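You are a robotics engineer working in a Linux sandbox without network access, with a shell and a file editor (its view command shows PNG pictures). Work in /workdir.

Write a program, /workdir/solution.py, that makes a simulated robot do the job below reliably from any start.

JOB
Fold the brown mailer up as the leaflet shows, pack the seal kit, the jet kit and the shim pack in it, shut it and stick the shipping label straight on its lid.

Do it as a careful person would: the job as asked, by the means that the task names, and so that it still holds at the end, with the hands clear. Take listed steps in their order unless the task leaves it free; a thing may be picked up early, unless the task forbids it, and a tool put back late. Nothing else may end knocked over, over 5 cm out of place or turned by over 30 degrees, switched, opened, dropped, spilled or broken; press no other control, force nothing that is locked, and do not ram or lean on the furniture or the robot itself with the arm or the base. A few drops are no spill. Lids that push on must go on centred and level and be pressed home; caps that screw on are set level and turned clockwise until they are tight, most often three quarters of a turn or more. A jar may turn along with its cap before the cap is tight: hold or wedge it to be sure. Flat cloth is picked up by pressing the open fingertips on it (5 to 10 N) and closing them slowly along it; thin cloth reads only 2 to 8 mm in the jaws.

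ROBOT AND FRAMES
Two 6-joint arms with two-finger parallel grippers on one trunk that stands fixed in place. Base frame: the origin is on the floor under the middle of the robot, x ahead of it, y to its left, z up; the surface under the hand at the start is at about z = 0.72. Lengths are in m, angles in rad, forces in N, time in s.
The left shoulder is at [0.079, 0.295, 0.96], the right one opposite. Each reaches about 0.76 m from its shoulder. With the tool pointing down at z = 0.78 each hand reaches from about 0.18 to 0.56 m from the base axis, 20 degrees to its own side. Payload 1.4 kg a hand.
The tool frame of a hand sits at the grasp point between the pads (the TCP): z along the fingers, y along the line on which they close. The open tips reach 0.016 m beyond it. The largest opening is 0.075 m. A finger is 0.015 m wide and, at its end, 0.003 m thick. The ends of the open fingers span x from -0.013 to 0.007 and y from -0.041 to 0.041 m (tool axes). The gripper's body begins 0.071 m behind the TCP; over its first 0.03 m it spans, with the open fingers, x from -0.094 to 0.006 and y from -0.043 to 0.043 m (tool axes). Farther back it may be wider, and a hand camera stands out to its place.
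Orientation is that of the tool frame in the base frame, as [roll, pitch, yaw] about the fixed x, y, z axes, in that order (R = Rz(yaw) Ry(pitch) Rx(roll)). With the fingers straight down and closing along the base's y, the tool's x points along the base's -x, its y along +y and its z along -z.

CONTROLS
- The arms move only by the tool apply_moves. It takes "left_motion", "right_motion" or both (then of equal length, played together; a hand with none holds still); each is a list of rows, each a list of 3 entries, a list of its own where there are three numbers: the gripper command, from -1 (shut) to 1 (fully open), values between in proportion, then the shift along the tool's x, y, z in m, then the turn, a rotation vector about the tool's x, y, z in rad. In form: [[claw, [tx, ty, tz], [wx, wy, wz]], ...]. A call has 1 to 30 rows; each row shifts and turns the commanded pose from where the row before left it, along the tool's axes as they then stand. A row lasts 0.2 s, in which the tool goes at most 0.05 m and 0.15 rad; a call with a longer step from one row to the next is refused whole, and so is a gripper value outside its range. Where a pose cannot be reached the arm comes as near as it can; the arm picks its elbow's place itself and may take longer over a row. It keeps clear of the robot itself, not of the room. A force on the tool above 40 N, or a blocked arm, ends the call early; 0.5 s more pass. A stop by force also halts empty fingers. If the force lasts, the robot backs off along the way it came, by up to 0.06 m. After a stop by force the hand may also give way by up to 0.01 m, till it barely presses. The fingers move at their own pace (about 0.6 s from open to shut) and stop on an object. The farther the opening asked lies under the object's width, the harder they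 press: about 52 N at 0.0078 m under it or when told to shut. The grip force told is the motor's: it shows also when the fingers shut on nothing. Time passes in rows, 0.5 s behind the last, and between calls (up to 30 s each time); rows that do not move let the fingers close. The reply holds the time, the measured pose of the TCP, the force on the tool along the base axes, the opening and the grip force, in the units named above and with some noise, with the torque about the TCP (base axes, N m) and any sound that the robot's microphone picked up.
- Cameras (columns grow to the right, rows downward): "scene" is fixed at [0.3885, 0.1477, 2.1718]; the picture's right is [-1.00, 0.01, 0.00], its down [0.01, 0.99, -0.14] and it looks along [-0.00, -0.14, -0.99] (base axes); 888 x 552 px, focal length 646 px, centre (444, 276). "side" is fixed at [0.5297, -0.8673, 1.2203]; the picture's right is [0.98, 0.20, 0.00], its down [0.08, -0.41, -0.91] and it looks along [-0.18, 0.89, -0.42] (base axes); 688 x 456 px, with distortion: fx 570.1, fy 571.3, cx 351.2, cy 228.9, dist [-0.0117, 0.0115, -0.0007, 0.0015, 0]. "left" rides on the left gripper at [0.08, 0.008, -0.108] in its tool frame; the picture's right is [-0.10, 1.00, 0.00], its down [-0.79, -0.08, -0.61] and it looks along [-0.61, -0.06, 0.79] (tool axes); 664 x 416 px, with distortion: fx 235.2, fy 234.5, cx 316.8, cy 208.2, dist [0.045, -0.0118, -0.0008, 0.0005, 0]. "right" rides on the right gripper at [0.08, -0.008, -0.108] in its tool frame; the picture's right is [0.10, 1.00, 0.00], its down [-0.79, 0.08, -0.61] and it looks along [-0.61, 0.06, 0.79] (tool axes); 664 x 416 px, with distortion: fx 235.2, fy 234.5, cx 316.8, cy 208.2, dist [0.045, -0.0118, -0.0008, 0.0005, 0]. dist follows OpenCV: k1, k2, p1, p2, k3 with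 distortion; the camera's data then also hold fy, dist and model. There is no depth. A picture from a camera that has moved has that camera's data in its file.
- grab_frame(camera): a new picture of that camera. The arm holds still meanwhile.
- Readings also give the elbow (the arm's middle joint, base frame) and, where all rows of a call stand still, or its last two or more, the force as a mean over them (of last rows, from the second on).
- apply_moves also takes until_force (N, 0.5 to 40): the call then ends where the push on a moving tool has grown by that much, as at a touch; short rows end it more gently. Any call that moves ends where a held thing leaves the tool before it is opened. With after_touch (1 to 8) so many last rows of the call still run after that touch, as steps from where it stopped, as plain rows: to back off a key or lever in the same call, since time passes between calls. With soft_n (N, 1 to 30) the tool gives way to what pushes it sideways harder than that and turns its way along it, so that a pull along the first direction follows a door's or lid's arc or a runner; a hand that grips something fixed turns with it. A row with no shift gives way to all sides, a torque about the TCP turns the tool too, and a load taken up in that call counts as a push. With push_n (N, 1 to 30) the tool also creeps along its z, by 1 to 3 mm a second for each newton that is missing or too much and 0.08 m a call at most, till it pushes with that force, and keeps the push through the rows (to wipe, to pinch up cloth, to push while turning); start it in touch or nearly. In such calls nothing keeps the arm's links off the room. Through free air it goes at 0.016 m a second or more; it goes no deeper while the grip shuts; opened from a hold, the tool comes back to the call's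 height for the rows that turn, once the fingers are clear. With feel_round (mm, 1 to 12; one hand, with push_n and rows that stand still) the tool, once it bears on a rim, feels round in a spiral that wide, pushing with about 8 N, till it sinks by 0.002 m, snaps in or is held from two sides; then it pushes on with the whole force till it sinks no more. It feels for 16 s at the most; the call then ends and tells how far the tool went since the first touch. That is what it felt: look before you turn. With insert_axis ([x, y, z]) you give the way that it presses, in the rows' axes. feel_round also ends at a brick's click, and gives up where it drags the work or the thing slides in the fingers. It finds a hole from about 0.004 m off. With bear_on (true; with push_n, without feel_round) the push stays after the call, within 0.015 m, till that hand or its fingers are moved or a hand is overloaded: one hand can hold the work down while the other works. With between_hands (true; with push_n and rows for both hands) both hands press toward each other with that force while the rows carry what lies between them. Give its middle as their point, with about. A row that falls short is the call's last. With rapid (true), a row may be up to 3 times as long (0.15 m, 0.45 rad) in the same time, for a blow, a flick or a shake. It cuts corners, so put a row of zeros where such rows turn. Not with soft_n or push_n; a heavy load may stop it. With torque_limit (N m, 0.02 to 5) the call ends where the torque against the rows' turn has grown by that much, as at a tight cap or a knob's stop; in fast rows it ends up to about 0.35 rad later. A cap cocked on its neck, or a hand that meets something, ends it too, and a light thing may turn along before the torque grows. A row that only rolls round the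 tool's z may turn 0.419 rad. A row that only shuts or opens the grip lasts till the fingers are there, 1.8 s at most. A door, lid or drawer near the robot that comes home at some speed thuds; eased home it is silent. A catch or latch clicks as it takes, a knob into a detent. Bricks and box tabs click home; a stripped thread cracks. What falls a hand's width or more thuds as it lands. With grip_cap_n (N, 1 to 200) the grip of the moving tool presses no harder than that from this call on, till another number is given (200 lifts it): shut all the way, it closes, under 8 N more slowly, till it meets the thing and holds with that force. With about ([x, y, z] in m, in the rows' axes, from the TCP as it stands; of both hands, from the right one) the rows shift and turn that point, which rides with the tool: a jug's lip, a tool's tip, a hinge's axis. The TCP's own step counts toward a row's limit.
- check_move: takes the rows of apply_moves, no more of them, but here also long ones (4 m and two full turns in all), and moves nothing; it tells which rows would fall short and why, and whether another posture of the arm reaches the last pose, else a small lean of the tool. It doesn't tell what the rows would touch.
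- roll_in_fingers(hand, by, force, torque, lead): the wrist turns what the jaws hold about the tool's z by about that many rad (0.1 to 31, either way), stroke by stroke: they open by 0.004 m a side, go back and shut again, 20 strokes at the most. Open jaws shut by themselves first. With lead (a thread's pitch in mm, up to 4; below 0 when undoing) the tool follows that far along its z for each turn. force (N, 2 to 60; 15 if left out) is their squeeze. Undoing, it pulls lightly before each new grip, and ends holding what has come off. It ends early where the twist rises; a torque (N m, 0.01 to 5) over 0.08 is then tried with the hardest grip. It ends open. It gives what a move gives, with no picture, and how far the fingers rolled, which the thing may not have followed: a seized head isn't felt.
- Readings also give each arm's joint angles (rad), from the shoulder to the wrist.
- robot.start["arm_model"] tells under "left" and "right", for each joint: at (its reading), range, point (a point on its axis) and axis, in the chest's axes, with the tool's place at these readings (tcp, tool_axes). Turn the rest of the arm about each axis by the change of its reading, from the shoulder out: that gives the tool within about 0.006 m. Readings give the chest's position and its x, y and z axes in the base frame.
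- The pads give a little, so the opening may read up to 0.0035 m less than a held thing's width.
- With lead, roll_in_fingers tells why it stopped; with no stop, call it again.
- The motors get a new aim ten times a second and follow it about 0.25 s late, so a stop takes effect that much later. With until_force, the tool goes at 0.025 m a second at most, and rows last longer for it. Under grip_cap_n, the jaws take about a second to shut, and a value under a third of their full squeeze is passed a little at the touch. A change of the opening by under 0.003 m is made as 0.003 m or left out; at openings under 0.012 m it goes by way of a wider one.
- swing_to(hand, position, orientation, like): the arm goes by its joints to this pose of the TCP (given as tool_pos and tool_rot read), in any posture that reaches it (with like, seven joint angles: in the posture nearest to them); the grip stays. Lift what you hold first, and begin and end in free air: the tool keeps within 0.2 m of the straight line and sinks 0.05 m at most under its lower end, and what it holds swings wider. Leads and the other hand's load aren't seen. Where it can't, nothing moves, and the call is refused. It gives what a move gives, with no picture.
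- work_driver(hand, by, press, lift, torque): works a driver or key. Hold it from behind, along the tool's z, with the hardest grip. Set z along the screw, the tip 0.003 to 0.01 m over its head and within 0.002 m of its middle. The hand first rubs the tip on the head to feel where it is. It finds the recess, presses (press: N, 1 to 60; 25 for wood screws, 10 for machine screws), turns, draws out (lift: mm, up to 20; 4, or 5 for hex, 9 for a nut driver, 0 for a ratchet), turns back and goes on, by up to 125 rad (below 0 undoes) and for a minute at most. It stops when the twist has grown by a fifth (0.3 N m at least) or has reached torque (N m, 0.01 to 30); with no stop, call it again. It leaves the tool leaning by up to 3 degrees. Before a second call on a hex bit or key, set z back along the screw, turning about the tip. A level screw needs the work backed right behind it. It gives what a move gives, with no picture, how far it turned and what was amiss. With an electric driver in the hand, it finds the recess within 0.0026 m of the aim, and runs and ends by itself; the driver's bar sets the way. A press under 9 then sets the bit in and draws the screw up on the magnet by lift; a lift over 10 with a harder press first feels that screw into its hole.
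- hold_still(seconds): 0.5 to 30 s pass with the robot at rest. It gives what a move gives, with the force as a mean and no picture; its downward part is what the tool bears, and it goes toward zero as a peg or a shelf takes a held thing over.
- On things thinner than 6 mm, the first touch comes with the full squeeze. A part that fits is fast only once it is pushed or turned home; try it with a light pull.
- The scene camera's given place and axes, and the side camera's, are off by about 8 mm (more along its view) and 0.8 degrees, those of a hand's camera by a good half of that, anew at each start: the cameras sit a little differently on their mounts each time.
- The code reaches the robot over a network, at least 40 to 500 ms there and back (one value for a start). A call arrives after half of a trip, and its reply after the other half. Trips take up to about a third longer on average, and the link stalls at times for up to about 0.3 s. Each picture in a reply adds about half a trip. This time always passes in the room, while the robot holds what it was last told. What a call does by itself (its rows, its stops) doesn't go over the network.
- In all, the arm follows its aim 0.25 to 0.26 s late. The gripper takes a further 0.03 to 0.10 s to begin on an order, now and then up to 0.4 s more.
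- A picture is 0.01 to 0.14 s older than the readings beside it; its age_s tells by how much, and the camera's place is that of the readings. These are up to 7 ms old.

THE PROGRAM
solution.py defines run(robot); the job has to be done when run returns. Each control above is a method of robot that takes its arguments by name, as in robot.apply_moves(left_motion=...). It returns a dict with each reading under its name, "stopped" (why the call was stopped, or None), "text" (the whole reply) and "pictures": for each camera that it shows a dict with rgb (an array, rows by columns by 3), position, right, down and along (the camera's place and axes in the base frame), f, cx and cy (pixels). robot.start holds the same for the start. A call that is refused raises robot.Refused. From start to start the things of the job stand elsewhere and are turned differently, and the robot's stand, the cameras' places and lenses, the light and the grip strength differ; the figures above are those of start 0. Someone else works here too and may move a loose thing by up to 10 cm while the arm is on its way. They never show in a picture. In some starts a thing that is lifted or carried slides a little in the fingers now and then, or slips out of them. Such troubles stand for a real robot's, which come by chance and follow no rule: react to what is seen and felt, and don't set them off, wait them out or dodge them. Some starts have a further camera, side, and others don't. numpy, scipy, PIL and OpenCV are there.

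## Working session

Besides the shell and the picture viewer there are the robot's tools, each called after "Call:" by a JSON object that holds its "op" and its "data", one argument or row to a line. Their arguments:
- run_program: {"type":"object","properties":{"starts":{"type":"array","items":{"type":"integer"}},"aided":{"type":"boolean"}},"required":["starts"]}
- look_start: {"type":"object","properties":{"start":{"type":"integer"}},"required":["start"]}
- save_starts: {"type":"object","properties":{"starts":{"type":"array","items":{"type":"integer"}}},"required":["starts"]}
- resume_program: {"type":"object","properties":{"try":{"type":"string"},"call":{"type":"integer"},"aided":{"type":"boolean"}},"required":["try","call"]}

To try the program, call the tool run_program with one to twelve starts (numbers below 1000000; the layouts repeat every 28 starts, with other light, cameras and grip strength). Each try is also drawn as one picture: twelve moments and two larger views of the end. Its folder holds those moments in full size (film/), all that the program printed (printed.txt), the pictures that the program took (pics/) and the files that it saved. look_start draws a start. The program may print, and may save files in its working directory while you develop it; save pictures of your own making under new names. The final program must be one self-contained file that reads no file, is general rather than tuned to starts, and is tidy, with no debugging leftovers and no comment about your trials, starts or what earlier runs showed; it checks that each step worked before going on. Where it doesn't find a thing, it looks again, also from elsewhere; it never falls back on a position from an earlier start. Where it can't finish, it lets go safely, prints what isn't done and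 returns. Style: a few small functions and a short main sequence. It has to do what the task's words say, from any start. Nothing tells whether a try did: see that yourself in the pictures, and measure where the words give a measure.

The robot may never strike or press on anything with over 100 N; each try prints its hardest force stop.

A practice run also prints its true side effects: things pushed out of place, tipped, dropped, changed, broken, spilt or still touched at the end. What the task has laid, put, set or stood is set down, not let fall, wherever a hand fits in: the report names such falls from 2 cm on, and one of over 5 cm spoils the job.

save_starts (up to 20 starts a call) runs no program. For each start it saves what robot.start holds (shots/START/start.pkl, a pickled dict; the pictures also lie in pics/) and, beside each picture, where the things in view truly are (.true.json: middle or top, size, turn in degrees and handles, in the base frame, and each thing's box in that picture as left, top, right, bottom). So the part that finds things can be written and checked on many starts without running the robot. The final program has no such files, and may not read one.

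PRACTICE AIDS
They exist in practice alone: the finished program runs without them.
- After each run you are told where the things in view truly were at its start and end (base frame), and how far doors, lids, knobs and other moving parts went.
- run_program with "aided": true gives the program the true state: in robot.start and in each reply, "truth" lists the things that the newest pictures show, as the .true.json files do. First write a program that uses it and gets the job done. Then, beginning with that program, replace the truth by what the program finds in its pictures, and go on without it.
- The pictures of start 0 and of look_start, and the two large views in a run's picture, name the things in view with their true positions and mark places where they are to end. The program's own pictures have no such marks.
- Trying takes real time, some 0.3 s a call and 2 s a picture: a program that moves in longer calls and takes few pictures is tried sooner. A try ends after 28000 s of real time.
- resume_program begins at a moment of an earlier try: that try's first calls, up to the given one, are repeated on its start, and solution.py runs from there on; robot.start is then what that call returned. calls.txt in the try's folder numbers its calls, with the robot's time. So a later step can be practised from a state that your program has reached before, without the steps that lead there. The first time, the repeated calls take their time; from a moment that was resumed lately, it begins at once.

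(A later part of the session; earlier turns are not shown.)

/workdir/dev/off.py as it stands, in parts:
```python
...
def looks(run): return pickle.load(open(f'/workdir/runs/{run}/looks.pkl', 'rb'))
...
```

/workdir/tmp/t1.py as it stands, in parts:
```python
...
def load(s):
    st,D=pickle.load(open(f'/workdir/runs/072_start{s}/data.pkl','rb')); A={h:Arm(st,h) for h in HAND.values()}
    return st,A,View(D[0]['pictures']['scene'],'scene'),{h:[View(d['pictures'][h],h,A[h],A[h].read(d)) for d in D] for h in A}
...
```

```bash
cd /workdir; grep -v REFUSED runs/102_start23/log.txt | sed 's/ pic[0-9]*//g' | cut -c1-180 | head -24
```

```text
276 607s - R 100,23,42 e-1,2,2 F2,-0,12 w2 TAB 91.49,2.97 o90.2 t62.4 B91.2 F88.8? gap 15.0>15.5 g1 M4,7,1/-3 F=89 B=91 rfe=88 rbe=89 low=90 lfe=90 lbe=90 lwt=62 riw=26 liw=113
281 610s - L -100,24,22 e2,2,7 F-2,-3,5 w11 R 100,24,42 e-0,3,3 F0,-2,11 w2 TAB 97.14,2.66 o90.3 t63.0 B91.2 F88.8? gap 11.8>11.0 g3 M5,7,1/-3 liw=117
286 612s - L -103,17,15 e-1,-5,0 F-2,-2,26 w11 TAB 97.22,2.57 o90.3 t63.9 B91.2 F88.8? gap 11.8>11.0 g3 M5,7,1/-3 lwt=64
291 615s - L -101,24,22 e1,2,7 F-2,-3,4 w12 R 100,25,43 e-0,3,3 F1,1,4 w2 TAB 97.15,2.41 o90.3 t65.4 B90.9 F88.8? gap 11.8>11.8 g3 M5,7,1/-3 lwt=65 liw=114
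296 618s - L -103,17,16 e-1,-5,1 F1,0,26 w12 TAB 97.12,2.35 o90.2 t66.0 B90.9 F88.8? gap 11.8>11.8 g3 M5,7,1/-3
301 620s - L -99,23,22 e3,1,7 F-2,-0,3 w12 R 101,26,44 e1,4,4 F1,-0,1 w2 TAB 97.30,2.17 o90.1 t67.8 B89.6 F88.8? gap 11.8>11.8 g5 M6,7,1/-3 B=90 lwt=68 liw=112
306 623s - L -102,17,14 e-0,-5,-1 F-1,-3,26 w12 TAB 97.29,2.16 o90.1 t67.9 B89.6 F88.8? gap 11.8>11.5 g3 M6,7,1/-3
311 626s - L -99,25,23 e3,3,8 F-1,-1,4 w12 R 102,28,46 e2,4,4 F1,-1,0 w2 TAB 96.95,2.25 o90.1 t67.1 B87.5 F88.8? gap 11.8>11.8 g1 M6,7,1/-3 B=88
316 628s - L -102,19,16 e0,-3,1 F-0,-0,26 w12 TAB 96.78,2.16 o90.0 t68.0 B87.5 F88.8? gap 11.8>12.0 g1 M6,7,2/-3
==== END call 316 sim 628 real 142
TRUTH F=89 B=88 row=0 rfe=88 rbe=88 low=90 rwt=0 lfe=90 lbe=90 lwt=68 rw=0 LID=-1 riw=26 liw=112 TK=-0 lw=0
```

```bash
cd /workdir
python - <<'E'
import pickle,glob
for f in sorted(glob.glob('runs/09[35]_*/looks.pkl')):
    L=pickle.load(open(f,'rb')); o=[]
    for l in L:
        T=l['truth']
        if 'left wall top' in T and T['left wall top']['now']>70 and len(o)<3:
            g=lambda k:f"{T[k]['now']:.1f}"+'?'*(T[k]['n']<l['n']-3)
            if '?' not in g('front wall')+g('back wall'): o.append(f"F{g('front wall')} B{g('back wall')} lt{g('left wall top')} rt{T['right wall top']['now']:.0f} |")
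    print(f[5:16],*o)
E
```

```text
093_start1/ F88.3 B89.5 lt80.6 rt0 |
093_start11 F91.1 B86.5 lt87.4 rt0 |
093_start14 F90.5 B86.3 lt90.3 rt0 |
093_start15 F91.1 B86.2 lt92.5 rt0 |
093_start16 F88.3 B89.0 lt81.5 rt0 |
093_start17 F88.3 B89.6 lt79.4 rt0 |
093_start20 F88.9 B86.3 lt82.8 rt0 |
093_start3/ F88.3 B89.7 lt87.8 rt1 |
093_start6/ F88.6 B88.3 lt88.1 rt0 |
093_start8/ F88.7 B86.8 lt86.3 rt0 |
093_start9/
095_start21 F88.5 B89.4 lt92.4 rt0 |
095_start22 F90.6 B86.3 lt80.5 rt0 |
095_start23
095_start28 F88.3 B89.7 lt93.6 rt0 |
095_start30 F91.1 B86.3 lt88.0 rt0 |
095_start32 F91.1 B86.5 lt83.8 rt0 |
095_start33 F88.5 B89.0 lt91.1 rt0 |
095_start35 F91.1 B86.5 lt87.8 rt0 |
095_start38 F88.3 B88.9 lt85.9 rt1 |
095_start41 F89.7 B86.4 lt87.8 rt0 |
095_start46 F88.2 B89.7 lt93.3 rt0 |
095_start47 F88.4 B89.7 lt80.0 rt0 |
```

```bash
cd /workdir; wc -l src/*.py; cat src/g_fold.py
```

```text
  175 src/a_geo.py
  135 src/b_arm.py
  177 src/c_see.py
   96 src/d_find.py
  196 src/e_bot.py
  193 src/f_prepare.py
  386 src/g_fold.py
  338 src/h_finish.py
 1696 total
# ---------------------------------------------------------------- folding

def press(bot, s, u, v, R, gap, force):
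    """Hold the blank down with the fingertips."""
    bot.move(s, bot.rise(s, .12) + [at((u, v, .12), R, gap), at((u, v, .018), R, gap), at((u, v, .003), R, gap, pace=.01),
                                    at((u, v, .003), R, gap, force=-force * Z)])


def straddle(bot, s, hinge, out, length, top, cap=12):
    """Raise a flap that lies flat: one finger bears on its crease, the other grips its edge, and the hand tips over."""
    gap, push = min(OPEN, length + .012), .012

    def lean(angle):
        aside = max(0, -angle) * slant
        return across(s, angle, aside) if out[0] else along(s, aside, angle)

    def outer(d, z, angle=7, **options):
        return at(hinge + out * d + Z * z, lean(angle), gap, out, **options)

    def inner(angle, **options):
        return at(hinge + out * (length - gap - push) + Z * .0027, lean(angle), gap, -out, **options)

    for slant in .35, .5, .65, .8, .95:
        if bot.reaches(s, inner(-top).shifted(-.012 * out + .015 * Z)):
            break
    bot.move(s, bot.rise(s, .1) + [outer(length + .008, .08), outer(length + .008, .012),
                                   outer(length + .008, -.001, force=-2 * Z, pace=.008)])
    for force in np.arange(3, 13, 1.5):
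        bot.move(s, [outer(length - push, -.001, force=-2 * Z - force * out, rows=2)])
        slid = length - (bot.felt(s, out) - hinge) @ out
        if slid > .003:
            break
    hinge = hinge - slid * out
    seated = inner(2, force=-19 * Z - 2 * out, rows=3)
    seated.contact *= .3
    try:
        bot.move(s, [seated, replace(seated, gap=gap - .005)], cap=cap)
        tipped = inner(-top, force=-19 * Z, grip=.79 * length)     # shut any further, the jaws would fold the flap too far
        bot.move(s, [inner(a, force=-19 * Z - out, grip=gap - .008) for a in (2, -4)] +
                 [inner(-10, force=-19 * Z, grip=tipped.gap), tipped, replace(tipped, rows=2)])
        bot.move(s, [inner(-top, force=-8 * Z, grip=OPEN, rows=2), inner(-top, grip=OPEN)], cap=200)
    except Upset:
        bot.move(s, [bot.here(s, gap=OPEN, rows=2)], cap=200)
    bot.move(s, [bot.here(s, .015 * Z), outer(length + .006, .06, 5, grip=OPEN)])


def bend_inner_wall(bot, s):
    name = HAND[s] + ' inner wall'

    def act():
        straddle(bot, s, np.array([s * .181, 0, 0]), s * U, .0695 * cos(bot.state[name] * .8), 36)
        bot.state[name] += 11

    bot.until(lambda: bot.state[name] > 17, act, [angles(name, 0, 60)], f'the {name} does not lift', 5)


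def fold_over(bot, s, hinge, out, length, lean):
    """Get a finger under a lifted ear, and sweep the ear right over and flat."""
    def finger(d, z, angle, gap=OPEN, **options):
        return at(hinge + out * d + Z * z, lean(angle), gap, out, **options)

    def push(a):
        return 3.2 * (Z * cos(a) - out * sin(a))

    def arc(a, angle=10, gap=.038, share=1., **options):
        r = length - .022
        return finger(r * cos(a) + HALF * sin(a), HALF + r * sin(a) - HALF * cos(a), angle, gap, force=share * push(a), **options)

    bot.move(s, [finger(length + .008, .1, 25), finger(length + .008, .03, 25), finger(length + .006, .005, 30),
                 finger(length - .016, .006, 30, pace=.012, force=.5 * push(60)),
                 finger(length * cos(40) - .013, length * sin(40) - .018, 30, pace=.012, force=.8 * push(50)),
                 arc(60, 25, .05, pace=.012), arc(85, 15, pace=.015, rows=2)])
    bot.move(s, [arc(a) for a in (100, 115, 130)])
    bot.move(s, [arc(145), arc(160), arc(178, share=1.8, rows=4)])
    bot.move(s, [arc(165, share=.5, rows=2), arc(140, share=.3), finger(-.022, .1, 10, .038)])


def fold_back_ear(bot, s):
    name, hinge = HAND[s] + ' back ear', np.array([s * .1, .09, 0])

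    def act():
        if bot.state[name] < 9:
            straddle(bot, s, hinge, s * U, .058, 40, 10)
            bot.state[name] += 12
        else:
            press(bot, -s, -s * .06, .06, along(-s, 22), OPEN, 20)
            fold_over(bot, s, hinge, s * U, .058, lambda a: across(s, a, max(0, a - 5) * .8))
            bot.state[name] = 92

    bot.until(lambda: bot.state[name] > 72, act, [angles(name, 0, 130)], f'the {name} does not fold', 6)


def ear_grip(s, wall, front, gap=0, down=0, inward=0, **options):
    """The hand at a back ear, with the back wall at that angle."""
    tip = np.array([s * .099, .0615, HALF]) + .054 * (V * cos(wall + 45) + Z * sin(wall + 45))
    return at(tip, across(s, 0, front), gap, force=-down * Z - s * inward * U, **options)


def take_ear(bot, s, wall, front, aside=0):
    opened = ear_grip(s, wall, front, .06).shifted(s * aside * U)
    over = opened.shifted(.05 * Z - .01 * V, R=across(s, 0, front + 8))
    bot.move(s, bot.rise(s) + [over.shifted(.02 * Z), over, opened, replace(opened, rows=2), ear_grip(s, wall, front, rows=4)], cap=200)
    if not .001 < bot.width(s) < .006:
        raise Upset('missed the ear')


def turn_wall(s, start, end, front):
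    return [ear_grip(s, a, front + a - start + 4 * min(1, (a - start) / 10), down=4) for a in np.linspace(start, end, 6)]


def leave_ear(bot, s):
    bot.move(s, [bot.here(s, gap=.03, rows=3), bot.here(s, (s * .01, -.03, .05), gap=.03)])


def front_wall_x(bot):
    """Where the blank must lie for a finger to reach the table in front of it."""
    return max(.4, table_front(bot) + .16)


def rolling_y(bot):
    """Nearer to the robot the feeder is less in the way, and the blank lies more to the middle."""
    return min(bot.line, max(.02, bot.line - .038))


def crease_back_wall(bot):
    """Stand the back wall up by its ears, hand over hand, so that it stays part of the way up, and slide the blank on."""
    def act():
        take_ear(bot, 1, bot.state['back wall'], -6)
        bot.move(1, turn_wall(1, bot.state['back wall'], 48, -6))
        bot.state['back wall'] = 46
        take_ear(bot, -1, 46, 4, .012)
        bot.state.update(zip(POSE_SPREAD, (front_wall_x(bot), bot.line, SQUARE)))
        bot.go({s: [ear_grip(s, 47, front, down=1, rows=rows) for rows in (8, 2)] for s, front in ((1, 45), (-1, 5))})
        leave_ear(bot, 1)
        bot.move(-1, turn_wall(-1, 46, 90, 4))
        bot.move(1, bot.rise(1) + [at((.2, .02, .14), across(1, 15, 15), .06)])
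        bot.move(-1, [ear_grip(-1, a, a - 42, down=4) for a in (80, 70, 60, 50)])
        leave_ear(bot, -1)
        bot.state['back wall'] = 39

    choices = [angles('back wall', 0, 70)] + [angles(side + ' back ear', 60, 120) for side in HAND.values()]
    bot.until(lambda: bot.state['back wall'] > 27, act, choices, 'the back wall does not rise')


def pinch(name, folds, u, v, toward, back, gap=0, z=0, **options):
    """The jaws about a panel at (u, v) of the flat blank; the fingers point toward, the hand's back points back."""
    R, t = panel_frames(folds)[name]
    return at(t + R @ [u, v, z], R @ np.c_[-back, np.cross(back, toward), toward], gap, **options)


def overfold_front_wall(bot, s):
    """Pinch the lifted front wall, turn it inwards and press it down on the base, so that it springs back to upright."""
    def grip(a, gap=0, lag=0, **options):
        way = pinch('front wall', {'front wall': a}, s * .03, -.1175, V * cos(15) - s * U * sin(15), -s * U * cos(15) - V * sin(15))
        return at(way.tip, rx(lag) @ way.R, gap, -V * sin(a) - Z * cos(a), **options)

    def bear(a, lean, force, back=0, gap=.032, **options):
        return at(on_panel('front wall', {'front wall': a}, s * .03, -.1175, -HALF), rx(41 - lean) @ grip(131).R, gap, -V,
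                  force=-force * Z + back * V, **options)

    start = max(bot.state['front wall'], 58)
    if bot.state['front wall'] < 50:
        bot.move(s, bot.rise(s) + [at((s * .03, v, z), grip(58).R, .05, -V, pace=pace)
                                   for v, z, pace in ((-.142, .06, .035), (-.135, .013, .02), (-.118, .011, .008))])
        bot.move(s, [grip(a, lag=a - 58, rows=2) for a in (30, 45, 58)] + [grip(58, rows=2, force=-4 * Z)])
    else:
        opened = replace(grip(start), gap=.04)
        bot.move(s, bot.rise(s) + [opened.shifted(.05 * Z), opened, replace(opened, rows=3), grip(start, rows=4)])
    if not .001 < bot.width(s) < .007:
        raise Upset('missed the front wall')
    bot.move(s, [grip(a, force=-5 * Z) for a in np.linspace(start, 90, 4)[1:]])
    pulled = grip(90, force=-2 * Z - 2 * V, pace=.02)
    bot.move(s, [pulled, replace(pulled, rows=2)], (max(.345, table_front(bot) + .085), rolling_y(bot), bot.state['yaw']))
    x, y, _ = place(bot.felt(s) - grip(90).tip, bot.pose)
    bot.state.update({'x': x, 'y': y, 'front wall': 129})
    bot.move(s, [grip(a, force=-6 * Z) for a in (90, 100, 110, 120, 131, 131)])
    bot.look(sides=(-s,))
    press(bot, -s, -s * .117, .036, across(-s, 0, 18), OPEN, 20)
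    bot.state.update({'front wall': 92, 'left front ear': -40, 'right front ear': -40})
    bot.move(s, [bear(131, 41, 6, 3.5, 0, rows=2), bear(133, 41, 6, 4, .01, rows=2), bear(136, 38, 7, 4.5, .02, rows=2)])
    bot.move(s, [bear(139, 28, 9, 4.5), bear(141, 10, 14, 5)])
    bot.move(s, [bear(146, 8, 24, 5, rows=2), bear(150, 8, 32, 4, rows=2), bear(152, 8, 32, 3, rows=10)])
    for a in 160, 168:
        bot.move(s, [bear(a, 8, 30, 2, rows=15)])
    bot.move(s, [bear(165, 8, 12, 1, rows=2), bear(150, 8, 4, 1), bear(130, 8, 2, 1), bear(110, 5, 1, 1), bear(92, 0, 0),
                 bear(84, 0, 0, 0, .05), at((s * .03, -.0615, .13), bear(88, 0, 0).R, .05)])


def fold_front_wall(bot):
    def act():
        if bot.state['front wall'] > 16:
            if bot.state['x'] < .428:
                bring_mailer(bot, .442)
            return overfold_front_wall(bot, s)
        if not front_wall_x(bot) - .014 < bot.state['x'] < .445:
            bring_mailer(bot, front_wall_x(bot))
        straddle(bot, s, np.array([s * .04, -.0615, 0]), -V, .071 - bot.state['front wall'] / 4000, 38)
        bot.state['front wall'] += 11

    s = 1 if bot.line < .01 else -1
    choices = [angles('front wall', 0, 120), [{side + ' front ear': a for side in HAND.values()} for a in range(-70, 11, 10)]]
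    bot.until(lambda: bot.state['front wall'] > 87, act, choices, 'the front wall does not stay up', 7)


def fold_front_ear(bot, s):
    name = HAND[s] + ' front ear'

    def grip(a, gap=0, depth=.018, r=.038, **options):
        wall = np.interp(a, [24, 50], [bot.state['front wall'], min(bot.state['front wall'], 87)])
        return pinch(name, {'front wall': wall, name: a}, s * (.1 + r), depth - .13, V, s * U, gap, **options)

    def act():
        press(bot, -s, -s * .155, 0, across(-s, 0, 10), .03, 12)
        start = max(bot.state[name], 24)
        if bot.state[name] < 0:
            bot.move(s, [grip(20, OPEN, depth, .014, z=-.028, pace=pace) for depth, pace in ((-.06, .035), (.018, .02))])
            bot.move(s, [grip(20, .06, z=-.004), grip(24, rows=4)])
        else:
            bot.move(s, [grip(start, .06, -.06), grip(start, .06), grip(start, .06, rows=3), grip(start, rows=4)])
        if not .001 < bot.width(s) < .007:
            raise Upset('missed the ear')
        bot.move(s, [grip(a, force=-1.5 * Z) for a in np.linspace(start, 165, 11)] + [grip(165, rows=8)])
        bot.move(s, [grip(a) for a in np.linspace(165, 95, 5)] + [grip(95, .03, rows=3), grip(95, .03, -.05)])
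        bot.state[name] = 91

    bot.until(lambda: bot.state[name] > 70, act, [angles(name, -70, 125), angles('front wall', 75, 100)], f'the {name} does not fold')


def side_folds(s, outer, top, inner):
    return {f'{HAND[s]} {name}': a for name, a in (('outer wall', outer), ('wall top', top), ('inner wall', inner))}


def roll_finger(s, outer, bend, lean, gap, r=.029, normal=3, tangent=0):
    """The inner finger on the inner wall's outside, r from its crease, while the side is rolled up."""
    top, slope, share = np.interp(bend, [0, 55, 140, 180], [0, 14, 95, 90]), outer + bend, np.clip((outer - 15) / 60, 0, 1)
    tip = on_panel(HAND[s] + ' inner wall', side_folds(s, outer, top, bend - top), s * (.181 + r), -.015 + .023 * share, -HALF)
    force = normal * (Z * cos(slope) - s * U * sin(slope)) + tangent * (Z * sin(slope) + s * U * cos(slope))
    return at(tip + s * U * .003 * np.clip((180 - slope) / 60, 0, 1), across(s, lean, 25 + 14 * share), gap, -s * U,
              force=force, pace=.014)


def clamp(s, gap, force=0, z=.015, v=.022, **options):
    return at((s * .102, v, z), across(s, -4, 40), gap, force=-force * Z, palm=.09, **options)


def roll_side(bot, s, holder, anchor):
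    """Scoop the side up and roll its inner wall over the ears. holder(wall, push) gives the other hand's waypoint."""
    def scoop(u, z, **options):
        return at((s * u, -.015, z), across(s, 42, 25), 0, **options)

    outer, top, inner = (bot.state[name] for name in side_folds(s, 0, 0, 0))
    if outer < 25:
        approach = [scoop(.2635, .1), scoop(.2655, .014), scoop(.2635, .006, rows=2), scoop(.2385, .006, pace=.012),
                    scoop(.218, .013, pace=.01, force=1.5 * Z - 2 * s * U), scoop(.2, .025, pace=.01, force=2 * Z - 2 * s * U)]
        rising = [(85, 3, [(15, 48, 38, 0), (25, 44, 34, 0), (35, 42, 30, 0), (50, 42, 25, 0), (65, 40, 20, 0), (78, 42, 15, .03, .026)]),
                  (86, 4, [(88, 55, 10, .05, .026, 4), (90, 75, 8, .06, .028, 5, 1)]),
                  (88, 4, [(90, 95, 6, .065, .034, 5, 1), (90, 115, 4, .065, .042, 5, 1)])]
    else:                                   # it has sprung half open: take its corner between the jaws
        touch = roll_finger(s, outer, top + inner, 42, .068, .04, 0)
        approach = [touch.shifted(.03 * s * U + .06 * Z, pace=.035), touch.shifted(.02 * s * U + .015 * Z), touch]
        rising = [(85, 3, [(max(outer, 52), 112, 40, .062, .042, 1), (56, 112, 36, .05, .042, 1, 2), (72, 112, 22, .048, .042, 1, 3)]),
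                  (88, 4, [(88, 115, 6, .046, .042, 2, 3), (90, 122, 4, .046, .044, 3, 2)])]
    bot.go({s: approach, -s: [holder(85, 0)] * 3 + [holder(85, 2)]}, {-s: anchor})
    for wall, push, stages in rising + [(89, 0, [(90, 130, 2, .06, .046, 4), (90, 145, 0, .05, .05, 4)]),
                                        (89, 0, [(90, 160, -2, .035, .052, 3), (90, 172, -4, .02, .052, 1)])]:
        bot.go({s: [roll_finger(s, *stage) for stage in stages], -s: [holder(wall, push)]}, {-s: anchor})
    bot.state.update({**side_folds(s, 90, 85, 95), 'back wall': 90, 'front wall': 90})
    bot.move(s, [clamp(s, .02, 0, .02, rows=2), clamp(s, 0, 0, .02, rows=6)], cap=25)
    if not .006 < bot.width(s) < .02:
        raise Upset('the inner wall did not go in')


def latch_side(bot, s):
    """Close the jaws just so far that the inner wall's tabs stand over their slots, and press with the palm till they click.

    A wider gap leaves the tabs on the floor, and in a narrower one the walls rub too hard to slide; so the gap is varied.
    """
    clicks, gap = bot.clicks, .0126
    bot.move(s, [clamp(s, .015, 0, .02, rows=3), clamp(s, .015, rows=2), clamp(s, .015, 10, rows=3), clamp(s, .015, 16, rows=3)], cap=30)
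    for force in np.minimum(np.arange(23, 53), 30):
        if bot.clicks > clicks:
            break
        with suppress(Upset):
            bot.move(s, [clamp(s, gap + .004, rows=3), clamp(s, gap, rows=5)])
            squeeze = bot.reply[HAND[s] + '_gripper_force']
            bot.move(s, [clamp(s, gap, force, rows=4), clamp(s, gap, force, rows=4)])
            gap = gap - .0007 if squeeze < 9 else min(gap + .001 + squeeze / 7000, .014)
    bot.move(s, [clamp(s, .015, 16, rows=2), clamp(s, .015, 24, rows=2), clamp(s, .015, 24, rows=5)])
    bot.move(s, [clamp(s, .015, rows=3), clamp(s, .03, rows=3), clamp(s, .03, 0, .1, -.02)], cap=200)


def side_choices(s):
    return [[side_folds(s, *folds) for folds in [(90, 85, 95), (0, 0, 20), (15, 5, 30), (35, 20, 45), (50, 40, 60), (70, 55, 80)]],
            angles('back wall', 30, 95)]


def side_stands(bot, s):
    return bot.state[HAND[s] + ' outer wall'] > 80 and bot.state['back wall'] > 80


def fold_left_side(bot):
    """The right hand holds the back wall up by its right ear while the left hand rolls the left side."""
    def act():
        anchor, start = bot.pose, bot.state['back wall']
        take_ear(bot, 1, start, start - 41)
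        bot.move(1, turn_wall(1, start, 82, start - 41))
        bot.state['back wall'] = 83
        bot.look(angles('back wall', 70, 95), sides=(-1,))
        roll_side(bot, -1, lambda wall, push: ear_grip(1, wall, wall - 38, down=4, inward=push, rows=3), anchor)
        bot.move(1, [ear_grip(1, 90, 53, down=11, rows=3)], anchor)
        latch_side(bot, -1)
        bot.move(1, [ear_grip(1, 89, 51, .03, rows=3), ear_grip(1, 89, 51, .03).shifted((0, -.03, .08))], anchor)

    bot.until(lambda: side_stands(bot, -1), act, side_choices(-1), 'the left side does not lock')


def wall_grip(gap=0, z=.035, **options):
    return at((-.101, .005, z), across(-1, -3, 32), gap, **options)


def take_wall(bot):
    bot.move(-1, bot.rise(-1) + [wall_grip(.04, .11), wall_grip(.04), wall_grip(.04, rows=2), wall_grip(rows=5)], cap=10)
    if not .005 < bot.width(-1) < .016:
        raise Upset('missed the side wall')


def carry_box(bot, target):
    """Slide the box, which the left hand holds by its side wall."""
    poses = path(bot.pose, target, 3)
    if not near(poses[0], target, .008, 2):
        ways = [wall_grip(force=-1.5 * Z, pace=.012, rows=2).seen_from(pose) for pose in [*poses, poses[-1]]]
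        bot.state.update(zip(POSE_SPREAD, poses[-1]))
        bot.move(-1, [way.shifted(-TABLE * Z) for way in ways], WORLD)


def leave_wall(bot, pose=None):
    bot.move(-1, [wall_grip(rows=2), wall_grip(.04, rows=3), wall_grip(.04, .11)], pose, cap=200)


def fold_right_side(bot):
    """The left hand holds the finished side, clear of the feeder, while the right hand rolls the right side."""
    def act():
        take_wall(bot)
        x, y = rim_of(FEEDER, bot.things['label'])
        carry_box(bot, np.array([.395, max(bot.line, (y + np.interp(x, [.43, .46, .5, .7], [.44, .38, .38, .18])).max()), SQUARE]))
        anchor = bot.pose
        bot.move(-1, [wall_grip(force=-8 * Z)])
        bot.look(sides=(1,))
        roll_side(bot, 1, lambda wall, push: wall_grip(force=-8 * Z + .6 * push * U, rows=3), anchor)
        nearer = V * min(0, -bot.state['y'])  # an arm that is stretched out cannot press hard
        bot.move(-1, [wall_grip(force=-2 * Z)], anchor)
        bot.state['y'], anchor = bot.state['y'] + nearer[1], anchor + nearer
        bot.go({s: [way, replace(way, rows=3)] for s, way in
                ((1, clamp(1, 0, 0, .02, pace=.012)), (-1, wall_grip(force=-2 * Z, pace=.012)))}, {-1: anchor})
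        bot.move(-1, [wall_grip(force=-8 * Z)], anchor)
        latch_side(bot, 1)
        leave_wall(bot, anchor)

    bot.until(lambda: side_stands(bot, 1), act, side_choices(1), 'the right side does not lock')


def bring_box(bot):
    """Stand the box where both hands reach it well."""
    target = np.array([.415, 0, SQUARE])

    def act():
        bot.stand_back([1], *target[:2])
        take_wall(bot)
        carry_box(bot, target)
        leave_wall(bot)

    bot.until(lambda: near(bot.pose, target, .012, 4), act, [angles('lid', -20, 20)], 'the box does not move')


def seat_walls(bot):
    """Press the tops of both side walls level with the palms."""
    try:
        bot.go({s: bot.rise(s) + [clamp(s, .04, 0, .11, -.02), clamp(s, .04, 0, .11, -.02, rows=2), clamp(s, .04, 0, .03),
                                  clamp(s, .018, rows=3)] for s in HAND})
        bot.go({s: [clamp(s, .018, 26), clamp(s, .018, 26, rows=10), clamp(s, .018, rows=4), clamp(s, .04, rows=3),
                    clamp(s, .04, 0, .11, -.02)] for s in HAND})
    except Upset:
        bot.back_off()
    bot.look()
```

```bash
cd /workdir; cat dev/exp_latch.py
```

```text
def lean_clamp(s, gap, force, lean, v=.022, front=40, **o):
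    w = clamp(s, gap, force, v=v, **o); R = across(s, lean, front)
    return replace(w, R=R, tip=w.tip + .075 * (R[:, 2] - w.R[:, 2]))
def prep(bot):
    bot.reply = bot.robot.start; bot.robot.take(bot.robot.start); bot.arms[1].gap = 0; bot.arms[-1].gap = .015
    bot.stay(); bot.state.update({**side_folds(-1, 90, 85, 95), 'back wall': 90, 'front wall': 90})
    bot.move(1, [ear_grip(1, 90, 53, down=11, rows=3)], (.395, -.041, -90.4))
def latch_exp(bot):
    prep(bot); s = -1
    bot.move(s, [lean_clamp(s, .015, 8, -2, rows=3), lean_clamp(s, .015, 24, -2, rows=5)], cap=30)
    for lean in np.arange(-3, -12.1, -.75):
        if bot.clicks: break
        bot.move(s, [lean_clamp(s, .015, 24, lean, rows=3)])
def latch_exp2(bot):
    prep(bot); s = -1
    bot.move(s, [lean_clamp(s, .014, 4, -1, rows=3), lean_clamp(s, .014, 12, -1, rows=5)], cap=30)
    for lean in np.arange(-2, -10.1, -.5):
        if bot.clicks: break
        bot.move(s, [lean_clamp(s, .014, 12, lean, rows=2)])
        T = bot.robot.T; a, b, c = (T[f'left {k}']['now'] for k in ('outer wall', 'wall top', 'inner wall'))
        if 103.5 + 70.8 * cos(a) + 6.7 * cos(a + b) + 72.5 * cos(a + b + c) > 96.3: break
    for f in 14, 16, 18, 20, 23, 26, 30:
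        if bot.clicks: break
        bot.move(s, [lean_clamp(s, .014, f, lean, rows=3)])
def latch_exp3(bot):
    prep(bot); s = -1
    for gap in .0125, .0127, .0123, .0129, .0121:
        if bot.clicks: break
        with suppress(Upset):
            bot.move(s, [clamp(s, .016, 0, rows=3), clamp(s, gap, 0, rows=5)], cap=30)
            bot.move(s, [clamp(s, gap, 10, rows=3), clamp(s, gap, 10, rows=2)])
            bot.move(s, [clamp(s, gap, 22, rows=3), clamp(s, gap, 22, rows=3)])
def prep2(bot, anchor):
    bot.reply = bot.robot.start; bot.robot.take(bot.robot.start); bot.arms[1].gap = 0; bot.arms[-1].gap = .015
    bot.stay(); bot.state.update({**side_folds(-1, 90, 85, 95), 'back wall': 90, 'front wall': 90})
    bot.move(1, [ear_grip(1, 90, 53, down=11, rows=3)], anchor)
def latch_exp4(bot):
    prep2(bot, (.398, -.039, -93.7)); s = -1
    for extra in 3, 4.5, 6, 2:
        if bot.clicks: break
        with suppress(Upset):
            bot.move(s, [clamp(s, .015, 0, rows=3), clamp(s, .011, 0, rows=4), clamp(s, .011, 10, rows=3), clamp(s, .011, 10, rows=2)], cap=30)
            bot.move(s, [lean_clamp(s, .011, 10, -4 - extra, rows=2), lean_clamp(s, .017, 10, -4 - extra, rows=4)])
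            bot.move(s, [lean_clamp(s, .017, 18, -4 - extra, rows=3), lean_clamp(s, .017, 18, -4 - extra, rows=2)])
            bot.move(s, [lean_clamp(s, .017, 26, -4 - extra, rows=3), lean_clamp(s, .017, 26, -4 - extra, rows=2)])
def latch_exp5(bot):
    A = (.398, -.039, -93.7); prep2(bot, A); s = -1
    for wall, down in (90, 8), (89, 5), (88, 2), (86, 0):
        if bot.clicks: break
        with suppress(Upset):
            bot.go({s: [clamp(s, .016, 0, rows=3), clamp(s, .0118, 0, rows=5)], 1: [ear_grip(1, wall, wall - 37, down=down, rows=3)]}, {1: A}, grip_cap_n=30)
            bot.move(s, [clamp(s, .0118, 26, rows=4), clamp(s, .0118, 26, rows=3)])
```

```bash
cd /workdir; cat dev/lat; dev/lat 095 | cut -c1-260 | head -40
```

```text
#!/usr/bin/env python
"""latch sequences of a run: dev/lat 081"""
import sys,re,glob
for f in sorted(glob.glob(f'/workdir/runs/{sys.argv[1]}*/log.txt')):
    T={}; out=[]; cur=None
    for l in open(f):
        for k,v in re.findall(r' (\w+)=(-?\d+)',l): T[k]=v
        if l.startswith('===='): cur=None
        m=re.search(r'(roll_side|latch_side):\d+ ([LR]) (-?\d+),(-?\d+),(-?\d+) e\S+ F(-?\d+),(-?\d+),(-?\d+) w(\d+)',l)
        if 'latch_side' in l:
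            if cur is None: cur=[f.split('/')[-2][4:].replace('start','')+' '+last[0],last[1]]; out.append(cur)
            if '!!' in l: cur.append('CLICK'*l.count('click') or 'STOP')
        if m:
            s=m[2].lower(); t=f"{m[8]}N,w{m[9]},{T.get(s+'wt')}/{T.get(s+'iw')}"
            if m[1]=='roll_side': last=(m[2]+f" B{T.get('B')} F{T.get('F')}",t); cur=None
            else: cur.append(t)
    for c in out: print(*c)
21 L B84 F87 3N,w9,58/122 22N,w14,69/107 STOP 22N,w12,73/107 CLICKCLICK 25N,w9,82/99 24N,w16,94/86 -3N,w30,94/86
21 R B90 F87 3N,w9,57/123 18N,w15,70/108 23N,w12,70/108 23N,w11,70/109 24N,w10,72/109 26N,w13,70/109 26N,w12,70/109 25N,w10,74/106 CLICKCLICK 25N,w10,84/97 24N,w14,88/93 -2N,w30,86/93
22 L B84 F88 5N,w10,58/122 16N,w15,61/116 22N,w11,61/118 STOP 22N,w10,68/112 24N,w10,68/112 23N,w13,70/108 STOP CLICKCLICK 22N,w12,80/100 20N,w16,80/100 -1N,w30,80/98
22 R B86 F91 5N,w10,60/118 23N,w16,69/107 STOP 23N,w11,69/110 26N,w12,69/110 26N,w10,74/106 CLICKCLICK 25N,w13,85/96 26N,w16,85/96 -3N,w30,85/94
23 L B85 F88 3N,w10,58/122 20N,w15,69/109 22N,w12,69/110 23N,w12,69/110 26N,w11,69/110 26N,w14,69/110 27N,w12,69/110 27N,w12,69/110 27N,w10,69/110 27N,w13,69/110 28N,w12,70/110 29N,w11,70/110 30N,w10,70/110 29N,w12,69/110 25N,w16,69/108 -1N,w30,40/72
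28 L B84 F87 4N,w10,68/112 20N,w16,68/108 23N,w12,68/109 23N,w12,68/109 23N,w10,75/105 CLICKCLICK 21N,w13,94/86 22N,w16,94/86 -1N,w30,94/86
28 R B90 F87 3N,w10,57/122 18N,w15,69/109 CLICKCLICK 20N,w12,82/98 22N,w15,91/90 -2N,w30,88/91
30 L B84 F88 5N,w10,68/112 20N,w16,68/107 23N,w13,68/110 CLICKCLICK 24N,w12,80/100 27N,w15,88/92 -2N,w30,88/92
30 R B86 F91 4N,w9,60/119 19N,w15,69/107 23N,w13,69/109 STOP CLICKCLICK 22N,w10,80/100 25N,w15,83/97 -1N,w30,83/97
32 L B83 F88 2N,w9,58/120 19N,w16,70/107 22N,w11,70/110 STOP 25N,w9,68/112 23N,w10,75/105 CLICKCLICK 24N,w13,84/97 24N,w16,85/95 -2N,w30,85/95
32 R B86 F91 2N,w9,58/121 19N,w16,70/107 21N,w13,70/109 24N,w11,70/109 23N,w10,74/106 CLICKCLICK 23N,w13,87/94 22N,w16,90/91 -1N,w30,90/91
33 L B84 F87 3N,w9,58/122 22N,w16,70/106 26N,w12,70/110 26N,w12,70/110 25N,w10,70/110 27N,w14,70/107 27N,w12,70/110 STOP 27N,w9,70/110 25N,w10,79/101 CLICKCLICK 27N,w12,94/87 23N,w14,94/87 -3N,w30,94/87
33 R B89 F87 3N,w10,58/121 18N,w15,70/106 22N,w13,70/108 23N,w11,70/110 22N,w9,70/110 CLICKCLICK 21N,w13,88/92 22N,w16,91/90 -2N,w30,89/90
35 L B84 F88 6N,w10,58/121 20N,w15,69/108 STOP 21N,w13,69/110 STOP 22N,w11,69/110 22N,w10,69/110 STOP 21N,w13,69/110 23N,w12,69/110 24N,w11,72/110 26N,w10,78/103 CLICKCLICK 24N,w12,89/91 21N,w15,89/91 -1N,w30,89/91
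35 R B86 F91 3N,w10,59/121 19N,w15,70/107 23N,w12,70/108 23N,w12,70/108 STOP 24N,w9,68/112 STOP 22N,w13,70/108 STOP CLICKCLICK 23N,w11,82/99 21N,w14,83/96 -2N,w30,83/96
38 L B83 F88 3N,w9,69/111 17N,w16,69/107 24N,w12,69/110 22N,w12,69/110 24N,w9,69/110 24N,w13,69/110 24N,w12,69/110 STOP CLICKCLICK 24N,w10,81/100 20N,w15,86/94 -2N,w30,86/94
38 R B89 F88 3N,w10,58/122 17N,w15,70/108 CLICKCLICK 19N,w12,80/100 21N,w14,90/90 -0N,w30,87/92
41 L B84 F88 5N,w9,60/120 20N,w15,70/106 25N,w13,70/109 STOP 23N,w10,71/109 22N,w10,71/110 24N,w13,69/110 25N,w12,69/110 STOP 23N,w10,75/105 CLICKCLICK 25N,w9,83/97 20N,w15,90/91 -0N,w30,90/91
41 R B86 F90 3N,w10,57/122 20N,w15,70/106 22N,w10,70/110 24N,w12,70/110 STOP 23N,w9,68/112 STOP 21N,w13,70/108 23N,w12,70/108 STOP CLICKCLICK 23N,w10,81/99 20N,w15,84/96 -1N,w30,82/96
46 L B84 F87 2N,w10,71/109 CLICKCLICK 19N,w14,86/94 26N,w15,94/86 -0N,w30,94/86
46 R B90 F87 3N,w10,58/122 20N,w16,70/107 24N,w13,70/109 22N,w11,72/109 23N,w10,79/102 CLICKCLICK 22N,w13,91/89 22N,w13,93/88 -1N,w30,93/88
47 L B85 F87 4N,w10,57/122 21N,w14,64/114 25N,w11,67/112 23N,w11,70/110 25N,w10,70/110 STOP 26N,w13,70/108 STOP CLICKCLICK 23N,w11,80/100 22N,w15,80/98 -1N,w30,80/98
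47 R B90 F88 4N,w9,58/120 17N,w15,70/108 CLICKCLICK 18N,w12,82/99 20N,w14,82/97 -0N,w30,82/97
```

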